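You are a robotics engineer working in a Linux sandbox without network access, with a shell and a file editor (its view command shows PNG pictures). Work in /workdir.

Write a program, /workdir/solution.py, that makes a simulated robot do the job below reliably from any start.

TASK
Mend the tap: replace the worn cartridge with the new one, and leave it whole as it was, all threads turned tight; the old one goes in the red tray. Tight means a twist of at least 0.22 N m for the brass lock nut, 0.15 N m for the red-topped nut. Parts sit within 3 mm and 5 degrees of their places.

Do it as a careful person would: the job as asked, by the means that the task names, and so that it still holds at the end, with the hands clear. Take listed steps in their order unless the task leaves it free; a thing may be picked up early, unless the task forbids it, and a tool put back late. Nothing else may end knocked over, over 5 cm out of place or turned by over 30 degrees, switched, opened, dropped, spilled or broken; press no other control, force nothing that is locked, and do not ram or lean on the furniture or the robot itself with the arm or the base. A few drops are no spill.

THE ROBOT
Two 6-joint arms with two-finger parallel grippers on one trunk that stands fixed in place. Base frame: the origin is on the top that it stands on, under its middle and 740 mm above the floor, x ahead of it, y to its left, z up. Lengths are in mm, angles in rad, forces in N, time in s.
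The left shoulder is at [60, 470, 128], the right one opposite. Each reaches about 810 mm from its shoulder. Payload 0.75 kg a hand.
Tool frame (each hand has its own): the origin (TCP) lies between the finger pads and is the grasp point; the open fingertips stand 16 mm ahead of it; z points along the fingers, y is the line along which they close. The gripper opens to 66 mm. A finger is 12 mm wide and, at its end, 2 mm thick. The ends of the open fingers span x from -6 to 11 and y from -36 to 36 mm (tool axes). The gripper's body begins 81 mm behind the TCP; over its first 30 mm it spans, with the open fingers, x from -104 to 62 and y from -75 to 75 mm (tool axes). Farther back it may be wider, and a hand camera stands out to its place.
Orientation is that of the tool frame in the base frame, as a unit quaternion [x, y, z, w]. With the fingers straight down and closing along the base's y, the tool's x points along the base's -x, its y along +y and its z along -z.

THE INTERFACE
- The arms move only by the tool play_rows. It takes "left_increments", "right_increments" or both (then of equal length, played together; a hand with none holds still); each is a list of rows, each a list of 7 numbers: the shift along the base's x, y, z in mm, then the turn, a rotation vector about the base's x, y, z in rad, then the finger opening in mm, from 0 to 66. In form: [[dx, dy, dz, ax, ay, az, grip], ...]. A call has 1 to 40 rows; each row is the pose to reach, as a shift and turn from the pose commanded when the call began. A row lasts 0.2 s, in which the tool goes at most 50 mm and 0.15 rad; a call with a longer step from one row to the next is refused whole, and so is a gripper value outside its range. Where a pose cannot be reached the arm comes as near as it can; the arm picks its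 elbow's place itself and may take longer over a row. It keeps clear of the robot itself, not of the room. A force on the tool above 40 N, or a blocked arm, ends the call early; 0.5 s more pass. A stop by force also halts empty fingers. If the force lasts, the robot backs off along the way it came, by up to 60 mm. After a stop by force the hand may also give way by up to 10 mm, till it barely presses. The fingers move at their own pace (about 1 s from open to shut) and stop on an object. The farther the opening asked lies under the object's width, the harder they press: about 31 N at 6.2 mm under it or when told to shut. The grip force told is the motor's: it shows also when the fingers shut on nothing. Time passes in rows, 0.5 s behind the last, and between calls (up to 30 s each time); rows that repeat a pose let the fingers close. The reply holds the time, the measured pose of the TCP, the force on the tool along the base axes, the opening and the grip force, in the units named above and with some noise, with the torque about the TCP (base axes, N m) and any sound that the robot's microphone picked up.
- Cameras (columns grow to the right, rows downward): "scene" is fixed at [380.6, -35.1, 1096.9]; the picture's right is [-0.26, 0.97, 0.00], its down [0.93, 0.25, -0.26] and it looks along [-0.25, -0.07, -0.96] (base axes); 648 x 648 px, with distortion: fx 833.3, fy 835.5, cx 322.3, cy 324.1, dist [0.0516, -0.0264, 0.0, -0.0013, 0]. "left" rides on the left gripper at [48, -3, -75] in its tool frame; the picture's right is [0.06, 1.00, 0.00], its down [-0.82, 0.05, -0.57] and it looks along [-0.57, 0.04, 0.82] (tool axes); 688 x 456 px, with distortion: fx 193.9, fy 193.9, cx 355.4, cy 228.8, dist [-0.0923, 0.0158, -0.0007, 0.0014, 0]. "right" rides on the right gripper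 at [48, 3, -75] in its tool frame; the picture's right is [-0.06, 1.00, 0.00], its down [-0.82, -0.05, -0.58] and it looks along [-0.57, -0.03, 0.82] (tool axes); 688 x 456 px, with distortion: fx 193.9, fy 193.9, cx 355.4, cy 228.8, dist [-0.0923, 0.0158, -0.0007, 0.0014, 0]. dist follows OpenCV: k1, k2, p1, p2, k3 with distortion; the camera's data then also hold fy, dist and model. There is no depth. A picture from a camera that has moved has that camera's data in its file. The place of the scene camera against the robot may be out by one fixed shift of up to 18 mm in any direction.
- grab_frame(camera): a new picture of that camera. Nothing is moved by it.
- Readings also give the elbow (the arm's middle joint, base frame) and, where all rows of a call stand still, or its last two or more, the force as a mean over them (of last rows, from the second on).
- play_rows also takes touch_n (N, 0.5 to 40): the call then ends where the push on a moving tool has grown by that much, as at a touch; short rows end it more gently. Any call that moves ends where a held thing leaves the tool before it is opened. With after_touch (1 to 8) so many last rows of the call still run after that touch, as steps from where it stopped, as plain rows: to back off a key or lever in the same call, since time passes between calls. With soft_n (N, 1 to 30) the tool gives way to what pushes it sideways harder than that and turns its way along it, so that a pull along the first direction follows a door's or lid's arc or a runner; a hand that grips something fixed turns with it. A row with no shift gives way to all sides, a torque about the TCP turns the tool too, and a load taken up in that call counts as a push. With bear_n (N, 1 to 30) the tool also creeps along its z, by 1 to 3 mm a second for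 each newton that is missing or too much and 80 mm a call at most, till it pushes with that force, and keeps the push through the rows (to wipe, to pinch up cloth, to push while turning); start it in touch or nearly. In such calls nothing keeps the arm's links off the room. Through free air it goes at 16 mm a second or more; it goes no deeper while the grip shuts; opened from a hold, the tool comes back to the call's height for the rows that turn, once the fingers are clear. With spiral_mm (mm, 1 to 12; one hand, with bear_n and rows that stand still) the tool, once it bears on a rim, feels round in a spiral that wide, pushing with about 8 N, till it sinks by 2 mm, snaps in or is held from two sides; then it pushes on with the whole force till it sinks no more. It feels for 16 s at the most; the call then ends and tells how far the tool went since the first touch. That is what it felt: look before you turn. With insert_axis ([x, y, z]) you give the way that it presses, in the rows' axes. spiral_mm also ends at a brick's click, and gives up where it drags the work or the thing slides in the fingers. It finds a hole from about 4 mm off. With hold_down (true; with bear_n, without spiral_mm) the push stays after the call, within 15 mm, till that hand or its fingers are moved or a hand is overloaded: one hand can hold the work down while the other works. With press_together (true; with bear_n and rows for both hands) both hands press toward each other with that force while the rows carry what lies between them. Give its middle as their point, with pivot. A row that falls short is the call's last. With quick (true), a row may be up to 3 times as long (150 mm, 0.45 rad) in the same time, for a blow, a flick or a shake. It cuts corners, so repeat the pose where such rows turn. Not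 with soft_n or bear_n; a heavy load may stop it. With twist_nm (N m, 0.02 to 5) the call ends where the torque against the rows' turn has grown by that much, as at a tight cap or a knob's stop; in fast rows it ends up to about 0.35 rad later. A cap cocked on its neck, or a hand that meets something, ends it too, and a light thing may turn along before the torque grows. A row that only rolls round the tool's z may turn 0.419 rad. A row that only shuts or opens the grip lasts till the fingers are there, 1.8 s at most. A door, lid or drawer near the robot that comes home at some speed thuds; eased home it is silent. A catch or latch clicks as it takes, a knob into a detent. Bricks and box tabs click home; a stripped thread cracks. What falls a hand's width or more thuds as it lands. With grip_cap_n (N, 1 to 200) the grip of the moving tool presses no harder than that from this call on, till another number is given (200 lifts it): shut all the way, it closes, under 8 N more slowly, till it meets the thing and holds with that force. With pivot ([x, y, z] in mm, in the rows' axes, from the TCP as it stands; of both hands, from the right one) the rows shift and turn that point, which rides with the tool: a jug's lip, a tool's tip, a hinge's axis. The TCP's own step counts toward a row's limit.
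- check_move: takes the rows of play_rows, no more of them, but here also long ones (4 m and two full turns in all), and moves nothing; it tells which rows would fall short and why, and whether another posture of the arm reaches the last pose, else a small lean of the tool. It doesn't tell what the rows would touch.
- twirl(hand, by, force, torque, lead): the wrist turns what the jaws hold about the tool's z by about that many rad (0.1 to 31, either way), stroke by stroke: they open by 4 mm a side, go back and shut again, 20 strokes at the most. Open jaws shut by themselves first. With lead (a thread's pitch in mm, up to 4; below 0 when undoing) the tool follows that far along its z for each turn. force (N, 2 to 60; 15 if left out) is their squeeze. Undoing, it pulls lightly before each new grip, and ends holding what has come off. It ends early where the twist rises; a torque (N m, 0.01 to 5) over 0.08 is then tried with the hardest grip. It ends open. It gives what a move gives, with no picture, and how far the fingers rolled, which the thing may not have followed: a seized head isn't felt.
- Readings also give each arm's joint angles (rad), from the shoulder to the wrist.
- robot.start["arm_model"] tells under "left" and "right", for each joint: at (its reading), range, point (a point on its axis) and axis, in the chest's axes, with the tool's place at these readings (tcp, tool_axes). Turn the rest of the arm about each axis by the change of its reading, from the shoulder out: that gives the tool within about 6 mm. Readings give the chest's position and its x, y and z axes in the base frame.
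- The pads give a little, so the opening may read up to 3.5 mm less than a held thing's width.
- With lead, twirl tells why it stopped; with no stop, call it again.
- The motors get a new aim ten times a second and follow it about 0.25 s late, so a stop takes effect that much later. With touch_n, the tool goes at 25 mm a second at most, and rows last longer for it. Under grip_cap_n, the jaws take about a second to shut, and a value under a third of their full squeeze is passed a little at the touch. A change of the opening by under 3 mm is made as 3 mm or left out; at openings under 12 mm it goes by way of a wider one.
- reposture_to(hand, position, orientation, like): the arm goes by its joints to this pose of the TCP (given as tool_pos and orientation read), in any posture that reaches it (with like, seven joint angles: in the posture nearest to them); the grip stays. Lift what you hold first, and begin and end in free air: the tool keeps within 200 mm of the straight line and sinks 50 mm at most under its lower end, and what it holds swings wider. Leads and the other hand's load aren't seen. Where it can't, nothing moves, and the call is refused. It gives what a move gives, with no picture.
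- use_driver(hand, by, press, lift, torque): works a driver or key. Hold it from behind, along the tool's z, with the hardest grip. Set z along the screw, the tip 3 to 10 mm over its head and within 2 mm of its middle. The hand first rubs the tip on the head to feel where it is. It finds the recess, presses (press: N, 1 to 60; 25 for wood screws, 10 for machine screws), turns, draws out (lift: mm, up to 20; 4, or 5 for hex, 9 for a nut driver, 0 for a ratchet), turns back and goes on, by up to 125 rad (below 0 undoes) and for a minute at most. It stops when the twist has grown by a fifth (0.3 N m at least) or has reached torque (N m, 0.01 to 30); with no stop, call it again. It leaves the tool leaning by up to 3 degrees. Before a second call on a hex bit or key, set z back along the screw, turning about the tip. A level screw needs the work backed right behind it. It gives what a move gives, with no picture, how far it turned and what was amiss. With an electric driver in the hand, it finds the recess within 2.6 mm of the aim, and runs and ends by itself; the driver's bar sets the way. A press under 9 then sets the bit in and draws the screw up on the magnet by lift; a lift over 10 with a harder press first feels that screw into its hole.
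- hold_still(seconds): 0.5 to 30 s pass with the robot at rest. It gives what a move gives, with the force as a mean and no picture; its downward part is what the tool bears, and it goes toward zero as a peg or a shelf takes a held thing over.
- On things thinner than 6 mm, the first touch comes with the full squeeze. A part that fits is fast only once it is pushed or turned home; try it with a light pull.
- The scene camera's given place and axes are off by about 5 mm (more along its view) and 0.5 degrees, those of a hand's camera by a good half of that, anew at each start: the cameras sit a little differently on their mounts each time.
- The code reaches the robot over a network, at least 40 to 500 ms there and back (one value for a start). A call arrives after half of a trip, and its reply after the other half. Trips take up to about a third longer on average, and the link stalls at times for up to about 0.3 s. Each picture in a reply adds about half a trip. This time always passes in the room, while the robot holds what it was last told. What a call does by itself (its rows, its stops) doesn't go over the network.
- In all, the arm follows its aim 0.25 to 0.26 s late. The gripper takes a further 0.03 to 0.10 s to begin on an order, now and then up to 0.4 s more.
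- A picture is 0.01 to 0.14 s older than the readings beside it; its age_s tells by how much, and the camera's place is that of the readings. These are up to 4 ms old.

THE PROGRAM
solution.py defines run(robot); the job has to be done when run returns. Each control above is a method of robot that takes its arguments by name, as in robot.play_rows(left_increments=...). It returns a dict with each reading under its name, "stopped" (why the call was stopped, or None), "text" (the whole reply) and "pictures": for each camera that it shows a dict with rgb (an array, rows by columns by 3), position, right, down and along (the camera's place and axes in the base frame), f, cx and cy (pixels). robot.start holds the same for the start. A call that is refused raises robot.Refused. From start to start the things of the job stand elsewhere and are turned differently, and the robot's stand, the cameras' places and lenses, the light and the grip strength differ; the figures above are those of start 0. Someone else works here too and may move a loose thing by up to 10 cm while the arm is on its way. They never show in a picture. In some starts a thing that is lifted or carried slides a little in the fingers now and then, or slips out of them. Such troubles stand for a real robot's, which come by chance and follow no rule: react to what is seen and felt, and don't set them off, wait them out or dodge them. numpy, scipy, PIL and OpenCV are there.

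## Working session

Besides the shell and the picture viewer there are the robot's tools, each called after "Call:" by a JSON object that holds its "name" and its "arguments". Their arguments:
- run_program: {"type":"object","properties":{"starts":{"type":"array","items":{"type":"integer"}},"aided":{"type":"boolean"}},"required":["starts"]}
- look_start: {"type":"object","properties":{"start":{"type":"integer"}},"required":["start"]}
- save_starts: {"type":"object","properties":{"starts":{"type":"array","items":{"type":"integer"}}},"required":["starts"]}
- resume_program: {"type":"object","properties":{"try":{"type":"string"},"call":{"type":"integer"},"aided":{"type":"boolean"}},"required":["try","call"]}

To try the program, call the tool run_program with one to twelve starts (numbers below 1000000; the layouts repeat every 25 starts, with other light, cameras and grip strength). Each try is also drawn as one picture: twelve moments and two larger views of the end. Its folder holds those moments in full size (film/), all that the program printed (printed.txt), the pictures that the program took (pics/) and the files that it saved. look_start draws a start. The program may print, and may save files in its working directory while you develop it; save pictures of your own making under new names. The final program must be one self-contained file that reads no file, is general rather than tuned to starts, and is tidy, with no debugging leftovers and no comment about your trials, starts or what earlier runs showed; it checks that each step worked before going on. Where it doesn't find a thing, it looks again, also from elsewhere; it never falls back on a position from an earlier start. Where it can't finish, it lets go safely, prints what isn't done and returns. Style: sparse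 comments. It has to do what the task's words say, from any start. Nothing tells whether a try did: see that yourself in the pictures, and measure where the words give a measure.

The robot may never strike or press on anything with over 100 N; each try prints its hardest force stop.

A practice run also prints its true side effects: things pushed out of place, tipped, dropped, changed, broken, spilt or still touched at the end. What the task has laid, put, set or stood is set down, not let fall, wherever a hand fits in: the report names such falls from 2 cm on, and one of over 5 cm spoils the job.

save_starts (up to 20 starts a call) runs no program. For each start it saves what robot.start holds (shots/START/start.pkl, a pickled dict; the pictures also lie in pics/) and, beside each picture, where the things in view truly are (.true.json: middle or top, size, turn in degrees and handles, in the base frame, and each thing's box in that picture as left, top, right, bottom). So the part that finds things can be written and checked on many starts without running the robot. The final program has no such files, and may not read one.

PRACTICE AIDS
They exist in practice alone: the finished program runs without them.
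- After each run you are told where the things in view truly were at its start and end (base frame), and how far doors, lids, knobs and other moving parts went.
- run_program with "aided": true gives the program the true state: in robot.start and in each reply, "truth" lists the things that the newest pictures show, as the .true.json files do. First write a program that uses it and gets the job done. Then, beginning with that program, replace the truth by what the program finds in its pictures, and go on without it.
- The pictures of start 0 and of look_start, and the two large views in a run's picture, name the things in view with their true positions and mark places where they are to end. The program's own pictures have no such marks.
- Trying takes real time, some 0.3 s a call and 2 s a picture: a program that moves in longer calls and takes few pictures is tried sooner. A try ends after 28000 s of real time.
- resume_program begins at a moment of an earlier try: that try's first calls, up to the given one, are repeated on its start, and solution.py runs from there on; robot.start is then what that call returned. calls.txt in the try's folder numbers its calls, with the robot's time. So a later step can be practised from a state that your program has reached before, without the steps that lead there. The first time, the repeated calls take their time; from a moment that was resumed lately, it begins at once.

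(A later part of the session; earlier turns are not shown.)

```bash
cd /workdir; cat dev/p7_job.py; cat dev/x_harness.py dev/e20.py
```

```text
class Job(Bench):
    """The handling of the parts. A held part's pose is kept in the frame of the hand at yaw 0."""

    def grip(self, arm, part):
        arm.fingers(0)
        if abs(arm.opening - part.width) > 4:
            raise Lost('the fingers did not close on the %s' % part.name)
        arm.holds = part
        hang = arm.place()[2] - part.at[2]
        part.held = -hang * UP, rz(part.turn - arm.yaw())

    def see_in_hand(self, arm, view, part):
        """Measures how the part sits between the fingers."""
        pose, (e, E) = view.pose, arm.eye()
        view.pose = down(0) @ e, down(0) @ E
        spread, best = [3, 1, 2, 2e-3, 2e-3, 0.05 if part.period else 1e-3], 0.45
        foot, R = part.held
        for shift in [(0, 0, 0)] + [(x, 0, z) for z in (-5, 0, -10) for x in (0, 5, -5)]:
            p, Q, share = fit_shape(view, part.shape, foot + shift, R, spread, (6, 4, 2.5, 1.5))
            if share > best:
                best, part.held = share, (p, Q)
            if best > 0.7:
                break
        view.pose = pose

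    def holding_at(self, part, foot, yaw):
        """The tool's place that has the held part's foot at this point."""
        return foot - rz(yaw) @ part.held[0]

    def grip_yaws(self, part):
        return part.turn + part.period * (np.arange(-4, 4) + 0.5) if part.period else None

    def pick(self, arm, part):
        """Takes a part from the table."""
        def aim():
            p = part.at + part.hang * UP
            return p, self.best_yaw(arm, p, part.opening, arm.ahead() + part.turn - part.home_turn, self.grip_yaws(part), part)[0]

        for _ in range(3):
            p, yaw = aim()
            self.travel(arm, np.r_[p[:2], 122], yaw, part.opening)
            view = [arm.look()]
            if not (self.see(view, part, part.at, 20) or self.see(view, part, part.at, 150)):
                raise Lost('the %s is not where it was' % part.name)
            if np.linalg.norm((part.at - p)[:2]) < 12:
                break
            if arm.ceiling(part.at) < 130:
                return False
        p, yaw = aim()
        arm.move(np.r_[p[:2], max(part.shape.height + 24, p[2] + 16)], down(yaw), tol=1.2)
        if not arm.lower(p, down(yaw), 18):
            raise Lost('the fingers met something over the %s' % part.name)
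        self.grip(arm, part)
        return True

    def take_off(self, arm, part):
        """Takes a part off the tap and lifts it clear."""
        z = part.seat + part.hang
        self.travel(arm, 192 * UP, arm.ahead(), part.opening)
        if z + 25 < 190:
            arm.move((z + 25) * UP, speed=100)
        view = arm.look()
        spread = [1.5, 1.5, 1, 1e-3, 1e-3, 0.1 if part.period else 1e-3]
        p, R, share = max((fit_shape(view, part.shape, part.seat * UP, rz(turn), spread) for turn in part.turns), key=lambda fit: fit[2])
        if share > 0.5 and part is not self.worn:
            part.axis = np.r_[np.clip(p[:2], -2.5, 2.5), 0]
        part.turn = part.home_turn = heading(R)
        yaw = self.best_yaw(arm, z * UP, part.opening, options=self.grip_yaws(part))[0]
        arm.move(part.axis + arm.place()[2] * UP, down(yaw), tol=1.0)
        if not arm.lower(part.axis + z * UP, down(yaw), 14):
            raise Lost('the fingers met something over the %s' % part.name)
        self.grip(arm, part)
        if part.thread:
            self.unscrew(arm, part)
        elif not self.comes_loose(arm, part):
            raise Lost('the %s did not come loose' % part.name)
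        clear = STEM_TOP if part is not self.worn else part.entry
        arm.move(part.axis + (clear + part.hang + 12) * UP, down(arm.yaw()), 60, free=False)
        part.on_tap, part.at = False, None

    def comes_loose(self, arm, part):
        start, R = arm.tool()
        for rise in (8,) if part.thread else (8, 16):
            arm.play(arm.line(start + rise * UP, R, 25))
            if arm.place()[2] > start[2] + rise - 3.5:
                return True
        return False

    def regrip(self, arm, part, yaw):
        """Lets go of a nut on its thread and takes it again at another yaw."""
        arm.release(part.opening - 2)
        arm.roll(yaw - arm.yaw(), free=True)
        arm.settle(part.axis + (part.seat + part.hang + 0.5) * UP, down(yaw), 1.3)
        self.grip(arm, part)

    def unscrew(self, arm, part):
        low, high = self.arc(arm, arm.place(), part.opening)
        turned = 0.0
        while turned < 2.5 * part.thread.run:
            before = arm.yaw()
            arm.roll(max(high - before, 0.05))
            turned += arm.yaw() - before
            if turned > part.thread.run + 2:
                hang = arm.place()[2] - part.seat - part.thread.rise
                if self.comes_loose(arm, part):
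                    part.held = -hang * UP, np.eye(3)
                    return
            self.regrip(arm, part, low)
        raise Trouble('the %s does not come off its thread' % part.name)

    def twist(self, arm):
        """The torque with which the wrist turns clockwise, friction included."""
        return (arm.torque[2] + SIDE[arm.hand] * (arm.aim[5] - arm.q[5]) * STIFFNESS[5]) / 2

    def screw_on(self, arm, part):
        thread = part.thread
        low, high = self.arc(arm, arm.place(), part.opening)
        turned, idle, twist, strained = 0.0, [], 0.0, 0.0
        arm.bear(arm.q, 4)
        while turned < 2 * thread.run:
            before = arm.yaw()
            if before - low < (0.7 if turned > thread.run - 3 and twist < 0.1 else 0.1):
                self.regrip(arm, part, high)
                arm.bear(arm.q, 3)
                continue
            if turned < thread.run - 1.7 and twist < 0.12:
                arm.roll(-min(before - low, thread.run - 1.5 - turned), twist_nm=0.25)
                turned += before - arm.yaw()
                twist = self.twist(arm) - np.median(idle or [0.14])
                idle += [self.twist(arm)] * int(twist < 0.12)
                continue
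            step = np.clip((thread.aim + 0.02 - twist) / thread.stiffness, 0.02, min(0.3, max(before - low, 0.02)))
            arm.send([arm.aim + np.r_[0, 0, 0, 0, 0, SIDE[arm.hand] * step]], rest=1)
            turned += before - arm.yaw()
            readings = [self.twist(arm)]
            for _ in range(2 * int(readings[0] - np.median(idle or [0.14]) > thread.tight)):
                arm.send([arm.aim], rest=0)
                readings.append(self.twist(arm))
            twist = np.mean(readings) - np.median(idle or [0.14])
            strained += step * (twist > 0.7 * thread.tight)
            if twist >= thread.aim or strained > 1.2:
                break
        arm.release(part.opening)
        if twist < thread.tight + 0.02:
            raise Trouble('the %s did not come tight (%.2f N m)' % (part.name, twist))

    def press_home(self, arm, part):
        """Pushes the dome down with the fingertips until it snaps in."""
        top = part.seat + part.shape.height + 19
        arm.move(part.axis + (top + 7) * UP, speed=60)
        arm.fingers(31)
        p, R = part.axis + (top + 7) * UP, down(arm.yaw())
        arm.settle(p, R, 1.0)
        arm.lower(p - 16 * UP, R, 4)
        q, snapped = arm.q, False
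        for force in (14, 19, 23, 27, 31):
            arm.bear(q, force)
            snapped = 'snap' in arm.reply['text'] or 'click' in arm.reply['text']
            if snapped or arm.reply['stopped']:
                break
        arm.slack()
        return snapped

    def put_on(self, arm, part):
        """Brings the held part down into its place on the tap."""
        rest = part.seat + (part.thread.rise if part.thread else 0)
        wish = arm.ahead() if part.thread or part is self.new else part.home_turn - heading(part.held[1])
        options = wish + part.period * np.arange(-4, 5) if part.period else None
        yaw = self.best_yaw(arm, (part.seat + part.hang) * UP, part.opening, wish, options)[0]
        clear = (part.entry if part is self.new else STEM_TOP) + 12
        self.travel(arm, self.holding_at(part, part.axis + clear * UP, yaw), yaw)
        for offset in ((0, 0), (0, 0), (2, 0), (-2, 0), (0, 2), (0, -2), (3, 3), (-3, -3), (3, -3), (-3, 3)):
            self.see_in_hand(arm, arm.look(), part)
            if part.period:
                yaw += wrap(part.home_turn - heading(part.held[1]) - yaw, part.period)
            p, R = self.holding_at(part, part.axis + np.r_[offset, 0], yaw), down(yaw)
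            arm.settle(np.r_[p[:2], arm.place()[2]], R, 1.5)
            if arm.lower(p + (part.entry + 6) * UP, R, 14):
                arm.settle(p + (part.entry + 6) * UP, R, 0.6)
                stages = (max(part.entry - 7, rest + 3), 4.5), (rest + 3, 10), (rest - 5, 4)
                all(arm.lower(p + z * UP, R, step) for z, step in stages)
            if arm.place()[2] - p[2] < rest + 3:
                part.on_tap, part.at = True, part.seat * UP
                return
            arm.move(np.r_[p[:2], max(p[2] + part.entry, arm.place()[2]) + 8], R, 40)
        raise Trouble('the %s does not go into its place' % part.name)

    def set_down(self, arm, part, spot, yaw):
        p, R = self.holding_at(part, spot, yaw), down(yaw)
        self.travel(arm, p + 12 * UP, yaw)
        if arm.lower(p - 12 * UP, R, 4):
            raise Trouble('the %s met no support' % part.name)
        arm.slack()
        part.at = arm.place() + rz(yaw) @ part.held[0]
        part.turn = yaw + heading(part.held[1])
        arm.release(part.opening)
        arm.move(np.r_[arm.place()[:2], 122], R, 120)

    def set_aside(self, arm, part, arms):
        """Stands the held part on a patch of table that has just been seen to be bare."""
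        for _ in range(5):
            spot = self.free_spot(part, arms)
            yaw = self.best_yaw(arm, spot + part.hang * UP, part.opening)[0]
            view = self.look_from(arm, spot + rz(yaw) @ [35, 0, 175], yaw)
            self.see_in_hand(arm, view, part)
            patch = np.linalg.norm(self.cells - spot, axis=2) < 29
            if view.shows('table', self.cells[patch]).mean() > 0.93:
                return self.set_down(arm, part, spot, yaw)
            self.bare[patch] = False
            self.see([view], self.new, spot, 200) if self.new.at is not None and part is not self.new else None
        raise Trouble('no room on the table for the %s' % part.name)

    def fetch(self, part, arms):
        """Has one of these arms take the part and returns it; else brings the part within their reach."""
        if part.at is None:
            self.search(lambda views: self.see(views, part), part.name)
        order = sorted(self.arms, key=lambda arm: (arm not in arms, arm is not self.main))
        able = [arm for arm in order if arm.ceiling(part.at) > (195 if part.on_tap else 140)]
        if not able:
            raise Trouble('the %s is out of reach' % part.name)
        arm = able[0]
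        if part.on_tap:
            self.take_off(arm, part)
        elif not self.pick(arm, part):
            return None
        if arm in arms:
            return arm
        self.set_aside(arm, part, [arm, arms[0]])
        return None

    def strip(self, part):
        if part.on_tap:
            self.set_aside(self.fetch(part, [self.main]), part, [self.main])
        return True

    def scrap(self, part):
        arms = [arm for arm in self.arms if arm.ceiling(self.tray) > 130]
        if not arms:
            raise Trouble('the tray is out of reach')
        arm = self.fetch(part, arms)
        if not arm:
            return False
        for _ in range(3):
            expected = self.tray
            view = self.look_from(arm, self.tray + rz(arm.ahead()) @ [45, 0, 170], arm.ahead())
            if not self.see_tray([view]):
                self.search(self.see_tray, 'red tray')
            if np.linalg.norm(self.tray - expected) < 25:
                break
        if arm.ceiling(self.tray) < 100:
            self.set_aside(arm, part, self.arms)
            return False
        self.see_in_hand(arm, view, part)
        self.set_down(arm, part, self.tray, self.best_yaw(arm, self.tray + part.hang * UP, part.opening)[0])
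        if not self.see([arm.look()], part, self.tray, 45, 'red'):
            raise Lost('the %s does not stand in the tray' % part.name)
        return True

    def fit(self, part):
        arms = [arm for arm in self.arms if arm is self.main or part is self.new and arm.ceiling(np.zeros(3)) > 195]
        arm = self.fetch(part, arms)
        if not arm:
            return False
        self.put_on(arm, part)
        if part.thread:
            self.screw_on(arm, part)
        else:
            arm.release(part.opening)
        if part is self.dome and not any(self.press_home(arm, part) for _ in range(2)):
            print('the dome cover was pressed down, but no snap was heard')
        arm.move(np.r_[arm.place()[:2], 192], speed=100)
        return True

    def recover(self, part):
        arm = self.busy
        arm.release(66)
        arm.move(np.r_[arm.place()[:2], min(max(arm.place()[2], 192), arm.ceiling(arm.place()))], speed=100)
        arm.look()
        if not part.on_tap:
            part.at = None

    def carry_out(self, step, part):
        for _ in range(7):
            try:
                if step(part):
                    return
            except Lost as why:
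                print(why)
                self.recover(part)
        raise Trouble('the %s could not be handled' % part.name)

    def steps(self):
        cover = [self.red, self.handle, self.dome, self.lock]
        return ([(self.strip, part) for part in cover] + [(self.scrap, self.worn)]
                + [(self.fit, part) for part in [self.new] + cover[::-1]])


import pickle, os, time, copy, traceback
np.set_printoptions(precision=2, suppress=True, linewidth=200)
VIEWS, STATE = [], dict(label='', log=None)

class Counted:
    def __init__(self, robot, n=0):
        self._r, self.n, self.start, self.Refused = robot, n, robot.start, robot.Refused
    def __getattr__(self, name):
        f = getattr(self._r, name)
        def call(*a, **k):
            self.n += 1
            r = f(*a, **k)
            if name == 'grab_frame': STATE['truth'] = r.get('truth')
            return r
        return call

def log(*a):
    if STATE['log'] is None: STATE['log'] = open('log.txt', 'w')
    print(*a, file=STATE['log'], flush=True)

def light(view):
    return {k: v for k, v in view.__dict__.items() if k not in ('rgb', 'tint', 'colours')}

def callers():
    import sys
    f, out = sys._getframe(2), []
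    while f and len(out) < 3:
        if f.f_code.co_name not in ('play', 'wrapped', '<genexpr>', '<lambda>', '<listcomp>'): out.append(f.f_code.co_name)
        f = f.f_back
    return '<'.join(out)

def instrument():
    send, look, fit = Arm.send, Arm.look, fit_shape
    def wrapped(arm, *a, **k):
        try: return send(arm, *a, **k)
        finally:
            p, R = arm.tool(); r, h = arm.reply, arm.hand
            extra = [l for l in r['text'].split('\n') if not l.startswith(('left_', 'right_', 'chest', 't:', 'stopped')) and 'joints allow' not in l]
            log('#%d t=%.0f %s %-28s p=%s tilt=%s yaw=%.2f open=%.1f gf=%.0f F=%s Mz=%.2f dev=%s %s %s' % (arm.robot.n, r['t'], h[0], callers(), np.round(p, 1), np.round(np.degrees(R[:2, 2]), 1), arm.yaw(), arm.opening,
                r[h + '_grip_force'], np.round(arm.force, 1), arm.torque[2], np.round((arm.aim + sag(arm.q) - arm.q) * 1e3).astype(int), r['stopped'] or '', extra or ''))
            if r['stopped'] or extra: print('  #%d %s %s %s' % (arm.robot.n, callers(), r['stopped'] or '', extra or ''))
    Arm.send = wrapped
    def looked(arm):
        v = look(arm); v.call, v.hand, v.label = arm.robot.n, arm.hand, STATE['label'] + ' ' + callers()
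        VIEWS.append(dict(light(v), cal=arm.cal.copy(), truth=STATE.get('truth')))
        pickle.dump(VIEWS, open('views.pkl', 'wb'))
        log('#%d LOOK %s' % (arm.robot.n, v.label), [(t['name'][:9], t['centre'], t['yaw'], t['tilt']) for t in STATE.get('truth') or [] if 'centre' in t] or '')
        return v
    Arm.look = looked
    def fitted(view, shape, p, R, *a):
        out = fit(view, shape, p, R, *a)
        log('     fit', callers(), 'from', np.round(p, 1), 'to', np.round(out[0], 1), np.round(np.degrees(rotv(out[1])), 1), '%.2f' % out[2])
        return out
    globals()['fit_shape'] = fitted

def save(name, job):
    st = copy.copy(job); st.robot = None; st.arms = []
    for a in job.arms:
        b = copy.copy(a); b.robot = None; b.reply = None; b.sightings = []; st.arms.append(b)
        if job.main is a: st.main = b
        if job.busy is a: st.busy = b
    def plain(o):
        return {k: v for k, v in o.__dict__.items() if k not in ('shape', 'marks', 'thread', 'holds', 'robot', 'reply', 'sightings')}
    pickle.dump(dict(n=job.robot.n, arms=[plain(a) for a in job.arms], parts=[plain(p) for p in job.parts], tray=job.tray, bare=job.bare,
        main=job.arms.index(job.main), busy=job.arms.index(job.busy) if job.busy else None), open(name + '.pkl', 'wb'))

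def load(robot, path):
    d = pickle.load(open(path, 'rb'))
    robot.start.setdefault('arm_model', pickle.load(open('/workdir/shots/0/start.pkl', 'rb'))['arm_model'])
    job = Job(Counted(robot, d['n']))
    for a, s in zip(job.arms, d['arms']): a.__dict__.update(s)
    for p, s in zip(job.parts, d['parts']): p.__dict__.update({k: s[k] for k in ('at', 'turn', 'axis', 'home_turn', 'on_tap', 'held')})
    job.tray, job.bare, job.main, job.busy = d['tray'], d['bare'], job.arms[d['main']], None if d['busy'] is None else job.arms[d['busy']]
    return job

def drive(robot, resume=None, first=0, last=10):
    instrument(); t0 = time.time()
    job = load(robot, resume) if resume else Job(Counted(robot))
    try:
        if not resume:
            STATE['label'] = 'survey'; job.survey()
            for a in job.arms: print(a.hand, a.cal[:3], np.degrees(a.cal[3:10]).round(1), a.cal[10:13].round(1), 'n', len(a.sightings), 'rms %.2f' % np.sqrt(np.mean(np.clip(a.misfit(a.cal)[16:], -3, 3) ** 2)))
            print('main', job.main.hand, 'tray', job.main.to_base(job.tray).round(), 'new', None if job.new.at is None else job.main.to_base(job.new.at).round())
        for k, (step, part) in enumerate(job.steps()):
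            if not first <= k < last: continue
            save('s%d' % k, job)
            STATE['label'] = '%s %s' % (step.__name__, part.name); log('====', k, STATE['label']); n = job.robot.n
            job.carry_out(step, part)
            print('%d %-22s from call %3d  t=%.0f real=%.0f at=%s axis=%s' % (k, STATE['label'], n, job.busy.reply['t'], time.time() - t0, None if part.at is None else part.at.round(1), part.axis[:2].round(1)))
        save('s%d' % last, job); print('end at call', job.robot.n)
        if last == 10: job.park(job.busy)
    except Exception as e:
        print('FAILED at call', job.robot.n, repr(e)); print(traceback.format_exc()[-900:] if not isinstance(e, Trouble) else '')


def run(robot):
    drive(robot)
```

```bash
cd /workdir; cat dev/p3_edges.py dev/p3b_shapes.py dev/p3c_search.py; cat tmp/lib.py; ls runs | tail -8; ls runs/028* 
```

```text
def ring(radius, z, n=32):
    a = np.arange(n) * 2 * np.pi / n
    out = np.c_[np.cos(a), np.sin(a), 0 * a]
    return out * radius + z * UP, out


def plate_outline():
    ends = [([s * PLATE[0], y, PLATE[2]], [s, 0, 0]) for s in (-1, 1) for y in np.arange(-58, 59, 4.0) if abs(y) > 13]
    sides = [([x, s * PLATE[1], PLATE[2]], [0, s, 0]) for s in (-1, 1) for x in np.arange(-44, 45, 3.0) if abs(x) > 16]
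    return tuple(np.array(part, float) for part in zip(*(ends + sides)))


def finger_outline(opening):
    """Points and directions of the fingertips' silhouette in the tool frame, and the finger of each."""
    tip, heel = np.array([9.34, opening / 2 - 0.03, 16.56]), np.array([-2.51, opening / 2 + 1.02, 19.49])
    back, face = np.array([0.169, 0.546, -1]), np.array([-0.168, 0, -1])
    one = [(tip + back * t, -back) for t in np.arange(4, 17, 2.0)]
    one += [(tip + (heel - tip) * t, heel - tip) for t in (0.3, 0.45, 0.6, 0.75)]
    one += [(heel + face * t, face) for t in np.arange(4, 25, 2.5)]
    P, T = (np.array(part) for part in zip(*one))
    return np.vstack([P, P * [1, -1, 1]]), np.vstack([T, T * [1, -1, 1]]), np.repeat([1, -1], len(P))


def normals(view, pose, P, out):
    """Pixels of points on a level outline, and the outline's outward normals in the picture."""
    uv = view.project(P, pose)
    t = view.project(P + 0.2 * np.cross(UP, out), pose) - uv
    n = np.c_[t[:, 1], -t[:, 0]]
    n /= np.linalg.norm(n, axis=1)[:, None] + 1e-9
    return uv, n * np.sign((n * (view.project(P + 0.2 * out, pose) - uv)).sum(1))[:, None]


def blueness(c):
    return (c[..., 2] - c[..., 0]) / (c[..., 2] + c[..., 0] + 1)


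def plate_step(c, inner, outer):
    ok = (blueness(outer) > blueness(inner) + 0.07) & (abs(blueness(inner)) < 0.14) & (inner[..., 0] > outer[..., 0] + 20)
    return c[..., 0], ok & (outer[..., 2] > 0.35 * inner[..., 2])


def red_step(c, inner, outer):
    return c[..., 0] - c[..., 1], (inner[..., 0] > 1.8 * inner[..., 1]) & (outer[..., 0] < 1.6 * outer[..., 1] + 20)


def finger_step(c, inner, outer):
    return -c.mean(-1), (outer.min(-1) > inner.max(-1) + 20) & (np.ptp(inner, axis=-1) < 25)


def find_edges(view, uv, n, reach, step, least=6.0):
    """Strongest fall of step's signal along each normal: which were found, and their pixels."""
    s = np.arange(-reach - 3, reach + 3.01, 0.25)
    c = view.sample(uv[:, None] + n[:, None] * s[:, None])
    signal, ok = step(c, np.roll(c, 10, 1), np.roll(c, -10, 1))
    g = -4 * ndi.gaussian_filter1d(signal, 3, axis=1, order=1)
    peak = ok & (g >= np.roll(g, 1, 1)) & (g > np.roll(g, -1, 1)) & (abs(s) <= reach) & (g > least)
    k, r = np.clip(np.argmax(np.where(peak, g, -1), 1), 1, len(s) - 2), np.arange(len(uv))
    shift = s[k] + 0.125 * (g[r, k - 1] - g[r, k + 1]) / np.minimum(g[r, k - 1] - 2 * g[r, k] + g[r, k + 1], -1e-6)
    return peak[r, k] & view.inside(uv, 6), uv + n * np.clip(shift, -reach - 1, reach + 1)[:, None]


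def best_shift(view, uv, n, reach, signal):
    """The whole-pixel shift that puts an outline on the clearest fall of signal."""
    g = np.arange(-reach, reach + 1)
    shifts = np.stack(np.meshgrid(g, g), -1).reshape(-1, 1, 2)
    fall = view.sample(uv + shifts - 2 * n, signal) - view.sample(uv + shifts + 2 * n, signal)
    return shifts[np.clip(fall, -40, 40).sum(1).argmax(), 0]


def lathe(profile, creases=(), n=48):
    """Edge elements of a turned solid: point, direction, the normals either side, and whether it always shows."""
    profile = np.array(profile, float)
    a = np.arange(n) * 2 * np.pi / n

    def spin(r, z, lag=0.0):
        return np.c_[r * np.cos(a + lag), r * np.sin(a + lag), z + 0 * a]

    runs = np.diff(profile, axis=0)
    faces = runs[:, ::-1] * [1, -1] / np.linalg.norm(runs, axis=1)[:, None]
    rows = []
    for k, (run, face) in enumerate(zip(runs, faces)):
        if k:
            thin = max(1, round(14 / profile[k, 0]))
            rows.append(np.c_[spin(*profile[k]), spin(1, 0, np.pi / 2), spin(*faces[k - 1]), spin(*face), [k in creases] * n][::thin])
        count = int(np.linalg.norm(run) / 2.2) if face[0] > 0.1 else 0
        for t in (np.arange(count) + 0.5) / max(count, 1):
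            rows.append(np.c_[spin(*(profile[k] + t * run)), spin(*run), spin(*face, -np.pi / n), spin(*face, np.pi / n), 0 * a])
    return np.vstack(rows)


class Shape:
    """A turned part in its own frame: origin in the middle of its foot, z along its axis."""

    def __init__(self, profile, creases=(), knob=None):
        self.profile = np.array(profile, float)
        self.height = self.profile[:, 1].max()
        self.elements = lathe(profile, creases)
        for k in range(4 if knob else 0):
            turn = rz(k * np.pi / 2) @ ry(np.pi / 2)
            e = lathe(knob[1], n=24)
            e[:, :12] = (e[:, :12].reshape(-1, 4, 3) @ turn.T).reshape(-1, 12)
            e[:, 2] += knob[0]
            self.elements = np.vstack([self.elements, e])

    def shows(self, P, eye):
        """Which points the part itself does not hide."""
        ray = (eye - P) / np.linalg.norm(eye - P, axis=1)[:, None]
        X = P[:, None] + ray[:, None] * np.arange(1.0, 60, 2.0)[:, None]
        wall = self.profile[1:-1]
        radius = np.interp(X[..., 2], wall[:, 1] + 1e-3 * np.arange(len(wall)), wall[:, 0], 0, 0)
        return ~(np.hypot(X[..., 0], X[..., 1]) < radius - 0.3).any(1)

    def outline(self, eye):
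        """Points and directions of the edges seen from eye."""
        e = self.elements
        a, b = (((eye - e[:, :3]) * e[:, k:k + 3]).sum(1) > 0 for k in (6, 9))
        e = e[(a != b) | (a & (e[:, 12] > 0))]
        e = e[self.shows(e[:, :3], eye)]
        return e[:, :3], e[:, 3:6]


def colour_edges(view, uv, n, reach):
    """The clearest change of colour along each normal: which were found, and their pixels."""
    s = np.arange(-reach - 1, reach + 1.01, 0.25)
    c = view.sample(uv[:, None] + n[:, None] * s[:, None], view.tint)
    g = np.linalg.norm(np.gradient(c, 0.25, axis=1), axis=2)
    g = ndi.gaussian_filter1d(g, 2, axis=1, mode='nearest')
    peak = (g >= np.roll(g, 1, 1)) & (g > np.roll(g, -1, 1)) & (abs(s) <= reach) & (g > 3.5)
    k = np.clip(np.where(peak, g / (1 + (s / reach) ** 2), -1).argmax(1), 1, len(s) - 2)
    r = np.arange(len(uv))
    shift = s[k] + 0.125 * (g[r, k - 1] - g[r, k + 1]) / np.minimum(g[r, k - 1] - 2 * g[r, k] + g[r, k + 1], -1e-6)
    return peak[r, k] & view.inside(uv, 4), uv + n * np.clip(shift, -reach, reach)[:, None]


def traced(view, shape, p, R):
    """A posed shape's visible edges: points in its own frame, their pixels and normals."""
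    P, T = shape.outline((view.pose[0] - p) @ R)
    uv = view.project(P @ R.T + p)
    t = view.project((P + 0.02 * T) @ R.T + p) - uv
    return P, uv, t[:, ::-1] * [1, -1] / (np.linalg.norm(t, axis=1)[:, None] + 1e-9)


def fit_shape(view, shape, p, R, spread, reaches=(4, 2.5, 1.5)):
    """Refines a pose on the picture's edges; spread is how far its shift and turn may be out.

    Returns the pose and the share of the outline that lies on an edge.
    """
    x, spread = np.zeros(6), np.asarray(spread, float)

    def posed(x):
        return p + x[:3], rotm(x[3:]) @ R

    def gaps(x):
        q, Q = posed(x)
        return ((view.project(P @ Q.T + q) - uv) * n).sum(1)

    for reach in reaches:
        P, uv, n = traced(view, shape, *posed(x))
        found, uv = colour_edges(view, uv, n, reach)
        J = np.array([(gaps(x + d) - gaps(x)) * 100 for d in np.diag(spread) / 100]).T
        for _ in range(6):
            e = gaps(x)
            w = found / (1 + (e / (0.25 * reach)) ** 2)
            x -= spread * np.linalg.solve((J.T * w) @ J + np.eye(6), (J.T * w) @ e + x / spread)
    return *posed(x), float(np.mean(found & (abs(gaps(x)) < 0.8)))


def lattice(middle, half, step):
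    """A square of level points round middle."""
    g = np.arange(-half, half + 1e-6, step)
    return np.stack(np.meshgrid(g, g, [0.0], indexing='ij'), -1)[:, :, 0] + middle


def corners(x, y, z):
    return np.array([[a * x, b * y, z] for a in (1, -1) for b in (1, -1)], float)


def likeness(view, marks, places, R):
    """How well the coloured marks of a thing standing at each place agree with the picture, from 0 to 1."""
    shares = [view.shows(colour, places[:, None] + P @ R.T).mean(1) for colour, P in marks]
    return np.prod(np.array(shares) + 0.01, 0) ** (1 / len(marks))


def guesses(view, marks, places, turns=(0.0,), apart=25.0, most=3, bias=0.0):
    """The likeliest places and turns for a thing with these marks, best first, each with its likeness."""
    places = places.reshape(-1, 3)
    colour, P = marks[0]
    places = places[view.shows(colour, places[:, None] + P[::3]).mean(1) > 0.3]
    scores = np.array([likeness(view, marks, places, rz(turn)) * (1 - bias * abs(turn)) for turn in turns])
    found = []
    while len(found) < most and scores.size and scores.max() > 0.3:
        k, best = np.unravel_index(scores.argmax(), scores.shape)
        near = np.linalg.norm(places - places[best], axis=1) < apart
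        weight = np.maximum(scores - 0.93 * scores.max(), 0) * near
        weight /= weight.sum()
        turn = turns[k] + weight.sum(1) @ np.clip(wrap(np.array(turns) - turns[k]), -0.3, 0.3)
        found.append((weight.sum(0) @ places, turn, scores.max()))
        scores[:, near] = 0
    return found


def widest(mask, places):
    """The middle and radius of the largest disc in a mask over a lattice."""
    room = ndi.distance_transform_edt(np.pad(mask, 1))[1:-1, 1:-1] * CELL
    best = np.unravel_index(room.argmax(), room.shape)
    near = np.linalg.norm(places - places[best], axis=2) < 30
    return places[near & (room >= room.max() - 3)].mean(0), room.max()


TAP_MARKS = [
    ('brass', ring(19, 103, 12)[0]),
    ('white', np.vstack([corners(44, 59, 13.5), corners(44, 35, 13.5), corners(22, 59, 13.5)])),
    ('table', np.vstack([corners(59, 58, 4), corners(59, 35, 4), corners(44, 74, 4), corners(25, 74, 4)])),
    ('thing', np.vstack([corners(44, 59, 13.5), [[0, -76, 2], [0, 76, 2]]])),
    ('thing', np.array([[65, 0, 50], [80, 0, 52], [95, 0, 52], [108, 0, 47], [115, 0, 35.0]]))]
RED_MARK = ('red', ring(5, 166, 6)[0])


def spot_tap(view, middle, half, marks=()):
    """The tap's place and turn in the view's frame, or None."""
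    found = guesses(view, [*marks, *TAP_MARKS], lattice(middle, half, 4), np.arange(-24, 24) * np.pi / 24, 60, 1, 0.06)
    return found[0][:2] if found and found[0][2] > 0.65 else None
import pickle,sys,json,glob,os
from PIL import Image, ImageDraw
for _f in sorted(glob.glob('/workdir/dev/p[0-9]*.py')): exec(open(_f).read())
np.set_printoptions(precision=2,suppress=True,linewidth=200)
def start(s):
    d=pickle.load(open(f'/workdir/shots/{s}/start.pkl','rb'))
    t={th['name']:th for th in json.load(open(f'/workdir/shots/{s}/pics/000_scene.true.json'))['things']}
    return d,t
def u8(a): return np.clip(a,0,255).astype(np.uint8)
def ortho(v,c,z,half,res=0.25,pose=None):
    g=np.arange(-half,half,res)
    X,Y=np.meshgrid(g,g,indexing='ij')
    P=np.stack([X+c[0],Y+c[1],0*X+z],-1)
    uv=v.project(P,pose).astype(np.float32)
    return u8(cv2.remap(v.rgb,uv[...,0],uv[...,1],cv2.INTER_CUBIC))
def tile(ims,cols,out,labels=None):
    ims=[Image.fromarray(u8(np.ascontiguousarray(i))) if isinstance(i,np.ndarray) else i for i in ims]
    w=max(i.width for i in ims);h=max(i.height for i in ims)
    M=Image.new('RGB',(w*cols,h*((len(ims)+cols-1)//cols)))
    for i,im in enumerate(ims):
        M.paste(im,((i%cols)*w,(i//cols)*h))
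        if labels: ImageDraw.Draw(M).text(((i%cols)*w+3,(i//cols)*h+3),str(labels[i]),fill=(255,0,255),font_size=16)
    M.save(out)
def zoom(v,box,sc,pts=(),lines=()):
    x0,y0,x1,y1=[int(b) for b in box]
    im=Image.fromarray(u8(v.rgb if hasattr(v,'rgb') else v)).crop((x0,y0,x1,y1)).resize((int((x1-x0)*sc),int((y1-y0)*sc)),Image.BICUBIC)
    d=ImageDraw.Draw(im)
    for uv,col in pts:
        for u,w in np.reshape(uv,(-1,2)):
            x,y=(u-x0+.5)*sc,(w-y0+.5)*sc
            d.ellipse((x-1.2,y-1.2,x+1.2,y+1.2),fill=col)
    for uv,col in lines:
        d.line([((u-x0+.5)*sc,(w-y0+.5)*sc) for u,w in uv],fill=col)
    return im
def side(v,c,z0,z1,half,res=0.2,pose=None,grid=10):
    p=(pose or v.pose)[0]
    n=np.array([c[0]-p[0],c[1]-p[1],0.]);n/=np.linalg.norm(n);t=np.array([n[1],-n[0],0])
    Z,A=np.meshgrid(np.arange(z1,z0,-res),np.arange(-half,half,res),indexing='ij')
    P=np.array([c[0],c[1],0.])+A[...,None]*t+Z[...,None]*UP
    uv=v.project(P,pose).astype(np.float32)
    im=Image.fromarray(u8(cv2.remap(v.rgb,uv[...,0],uv[...,1],cv2.INTER_CUBIC))); dr=ImageDraw.Draw(im)
    for z in range(int(np.ceil(z0/grid))*grid,z1+1,grid):
        dr.text((0,(z1-z)/res-5),str(z),fill=(255,0,0))
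        for a in range(-half//grid*grid,half+1,grid):
            x,y=(a+half)/res,(z1-z)/res
            dr.rectangle((x-1,y-1,x,y),fill=(255,0,0) if a else (0,255,0))
    return im
class Fake:
    Refused=Exception
    def __init__(s,start): s.start=start
def replay_view(arm,pic,reply):
    arm.read(reply); arm.robot.grab_frame=lambda camera:{'pictures':{camera:pic}}
    return arm.look()
exec(open('/workdir/dev/x_harness.py').read())
def views(run): return [mkview(d) for d in pickle.load(open(f'/workdir/runs/{run}/views.pkl','rb'))]
def getjob(run,k=0):
    d=pickle.load(open('/workdir/shots/0/start.pkl','rb'))
    return load(Fake(d),f'/workdir/runs/{run}/s{k}.pkl')
def views(run,sel=None):
    out=[]
    for d in pickle.load(open(f'/workdir/runs/{run}/views.pkl','rb')):
        if sel and not sel(d): continue
        if 'rgb' not in d:
            d['rgb']=np.array(Image.open(f"/workdir/runs/{run}/pics/{d['call']+1:03d}_{d['hand']}.png").convert('RGB'))
        v=View.__new__(View); v.__dict__.update(d); v.develop(v.rgb.astype(np.float32)); out.append(v)
    return out
023_start0
024_start0
025_start0
026_start0
027_start0
027_start3
028_start0
028_start3
runs/028_start0:
calls.txt
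film
film.png
log.txt
pics
printed.txt
s0.pkl
s1.pkl
s2.pkl
s3.pkl
s4.pkl
s5.pkl
s6.pkl
solution.py
views.pkl

runs/028_start3:
calls.txt
film
film.png
log.txt
pics
printed.txt
s0.pkl
s1.pkl
s10.pkl
s2.pkl
s3.pkl
s4.pkl
s5.pkl
s6.pkl
s7.pkl
s8.pkl
s9.pkl
solution.py
views.pkl
```

```bash
cd /workdir; cat runs/028_start3/printed.txt | head -60; head -30 runs/028_start3/calls.txt; ls runs/028_start3/pics | head -30
```

```text
right [130.58  -1.73  -4.82] [-0.6  0.   0.4  0.8 -2.3 -3.4 -0.9] [ 1.8  0.2 -0.5] n 16 rms 0.72
left [113.59  -0.14  -0.28] [-0.  -0.  -0.1 -0.6  0.2  0.7 -4.6] [ 3.8  3.  -5.3] n 18 rms 0.74
main right tray [ 49. 195.  -1.] new [ 154. -163.   -5.]
0 strip red-topped nut   from call  41  t=227 real=347 at=[ 109.6 -100.7   -0. ] axis=[-0.1 -0.2]
1 strip cross handle     from call 116  t=271 real=413 at=[ -90.7 -120.7    1.6] axis=[-0.  -0.6]
  #152 comes_loose<take_off<fetch  ['heard: pop']
2 strip dome cover       from call 141  t=313 real=477 at=[ -50.9 -211.3   -0. ] axis=[-1.5 -0.8]
3 strip lock nut         from call 166  t=441 real=669 at=[ 108.8 -190.5   -0.5] axis=[-1.1 -0.8]
4 scrap worn cartridge   from call 235  t=487 real=732 at=[-89.3 193.9   3.9] axis=[0. 0.]
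5 fit new cartridge      from call 261  t=541 real=802 at=[ 0.  0. 76.] axis=[0. 0.]
6 fit lock nut           from call 292  t=701 real=1058 at=[ 0.  0. 81.] axis=[-1.1 -0.8]
  #429 bear<press_home<fit  ['heard: snap']
7 fit dome cover         from call 391  t=766 real=1141 at=[ 0.  0. 79.] axis=[-1.5 -0.8]
8 fit cross handle       from call 431  t=815 real=1210 at=[  0.   0. 124.] axis=[-0.  -0.6]
9 fit red-topped nut     from call 462  t=963 real=1473 at=[  0.   0. 152.] axis=[-0.1 -0.2]
end at call 555
1 4.3 s play_rows
2 8.1 s play_rows
3 8.3 s grab_frame
4 13.7 s play_rows
5 15.2 s play_rows
6 15.5 s grab_frame
7 18.4 s play_rows
8 20.0 s play_rows
9 20.2 s grab_frame
10 23.2 s play_rows
11 24.6 s play_rows
12 24.8 s grab_frame
13 26.6 s play_rows
14 29.4 s play_rows
15 29.7 s grab_frame
16 34.7 s play_rows
17 36.1 s play_rows
18 36.3 s grab_frame
19 43.6 s play_rows
20 45.0 s play_rows
21 45.3 s grab_frame
22 47.5 s play_rows
23 52.9 s play_rows
24 57.7 s play_rows
25 59.3 s play_rows
26 59.5 s grab_frame
27 62.2 s play_rows
28 63.8 s play_rows
29 64.1 s grab_frame
30 66.8 s play_rows
000_left.json
000_left.png
000_right.json
000_right.png
000_scene.json
000_scene.png
004_scene.json
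004_scene.png
008_right.json
008_right.png
012_right.json
012_right.png
015_right.json
015_right.png
019_right.json
019_right.png
023_right.json
023_right.png
027_right.json
027_right.png
034_left.json
034_left.png
037_left.json
037_left.png
041_left.json
041_left.png
045_left.json
045_left.png
049_left.json
049_left.png
```

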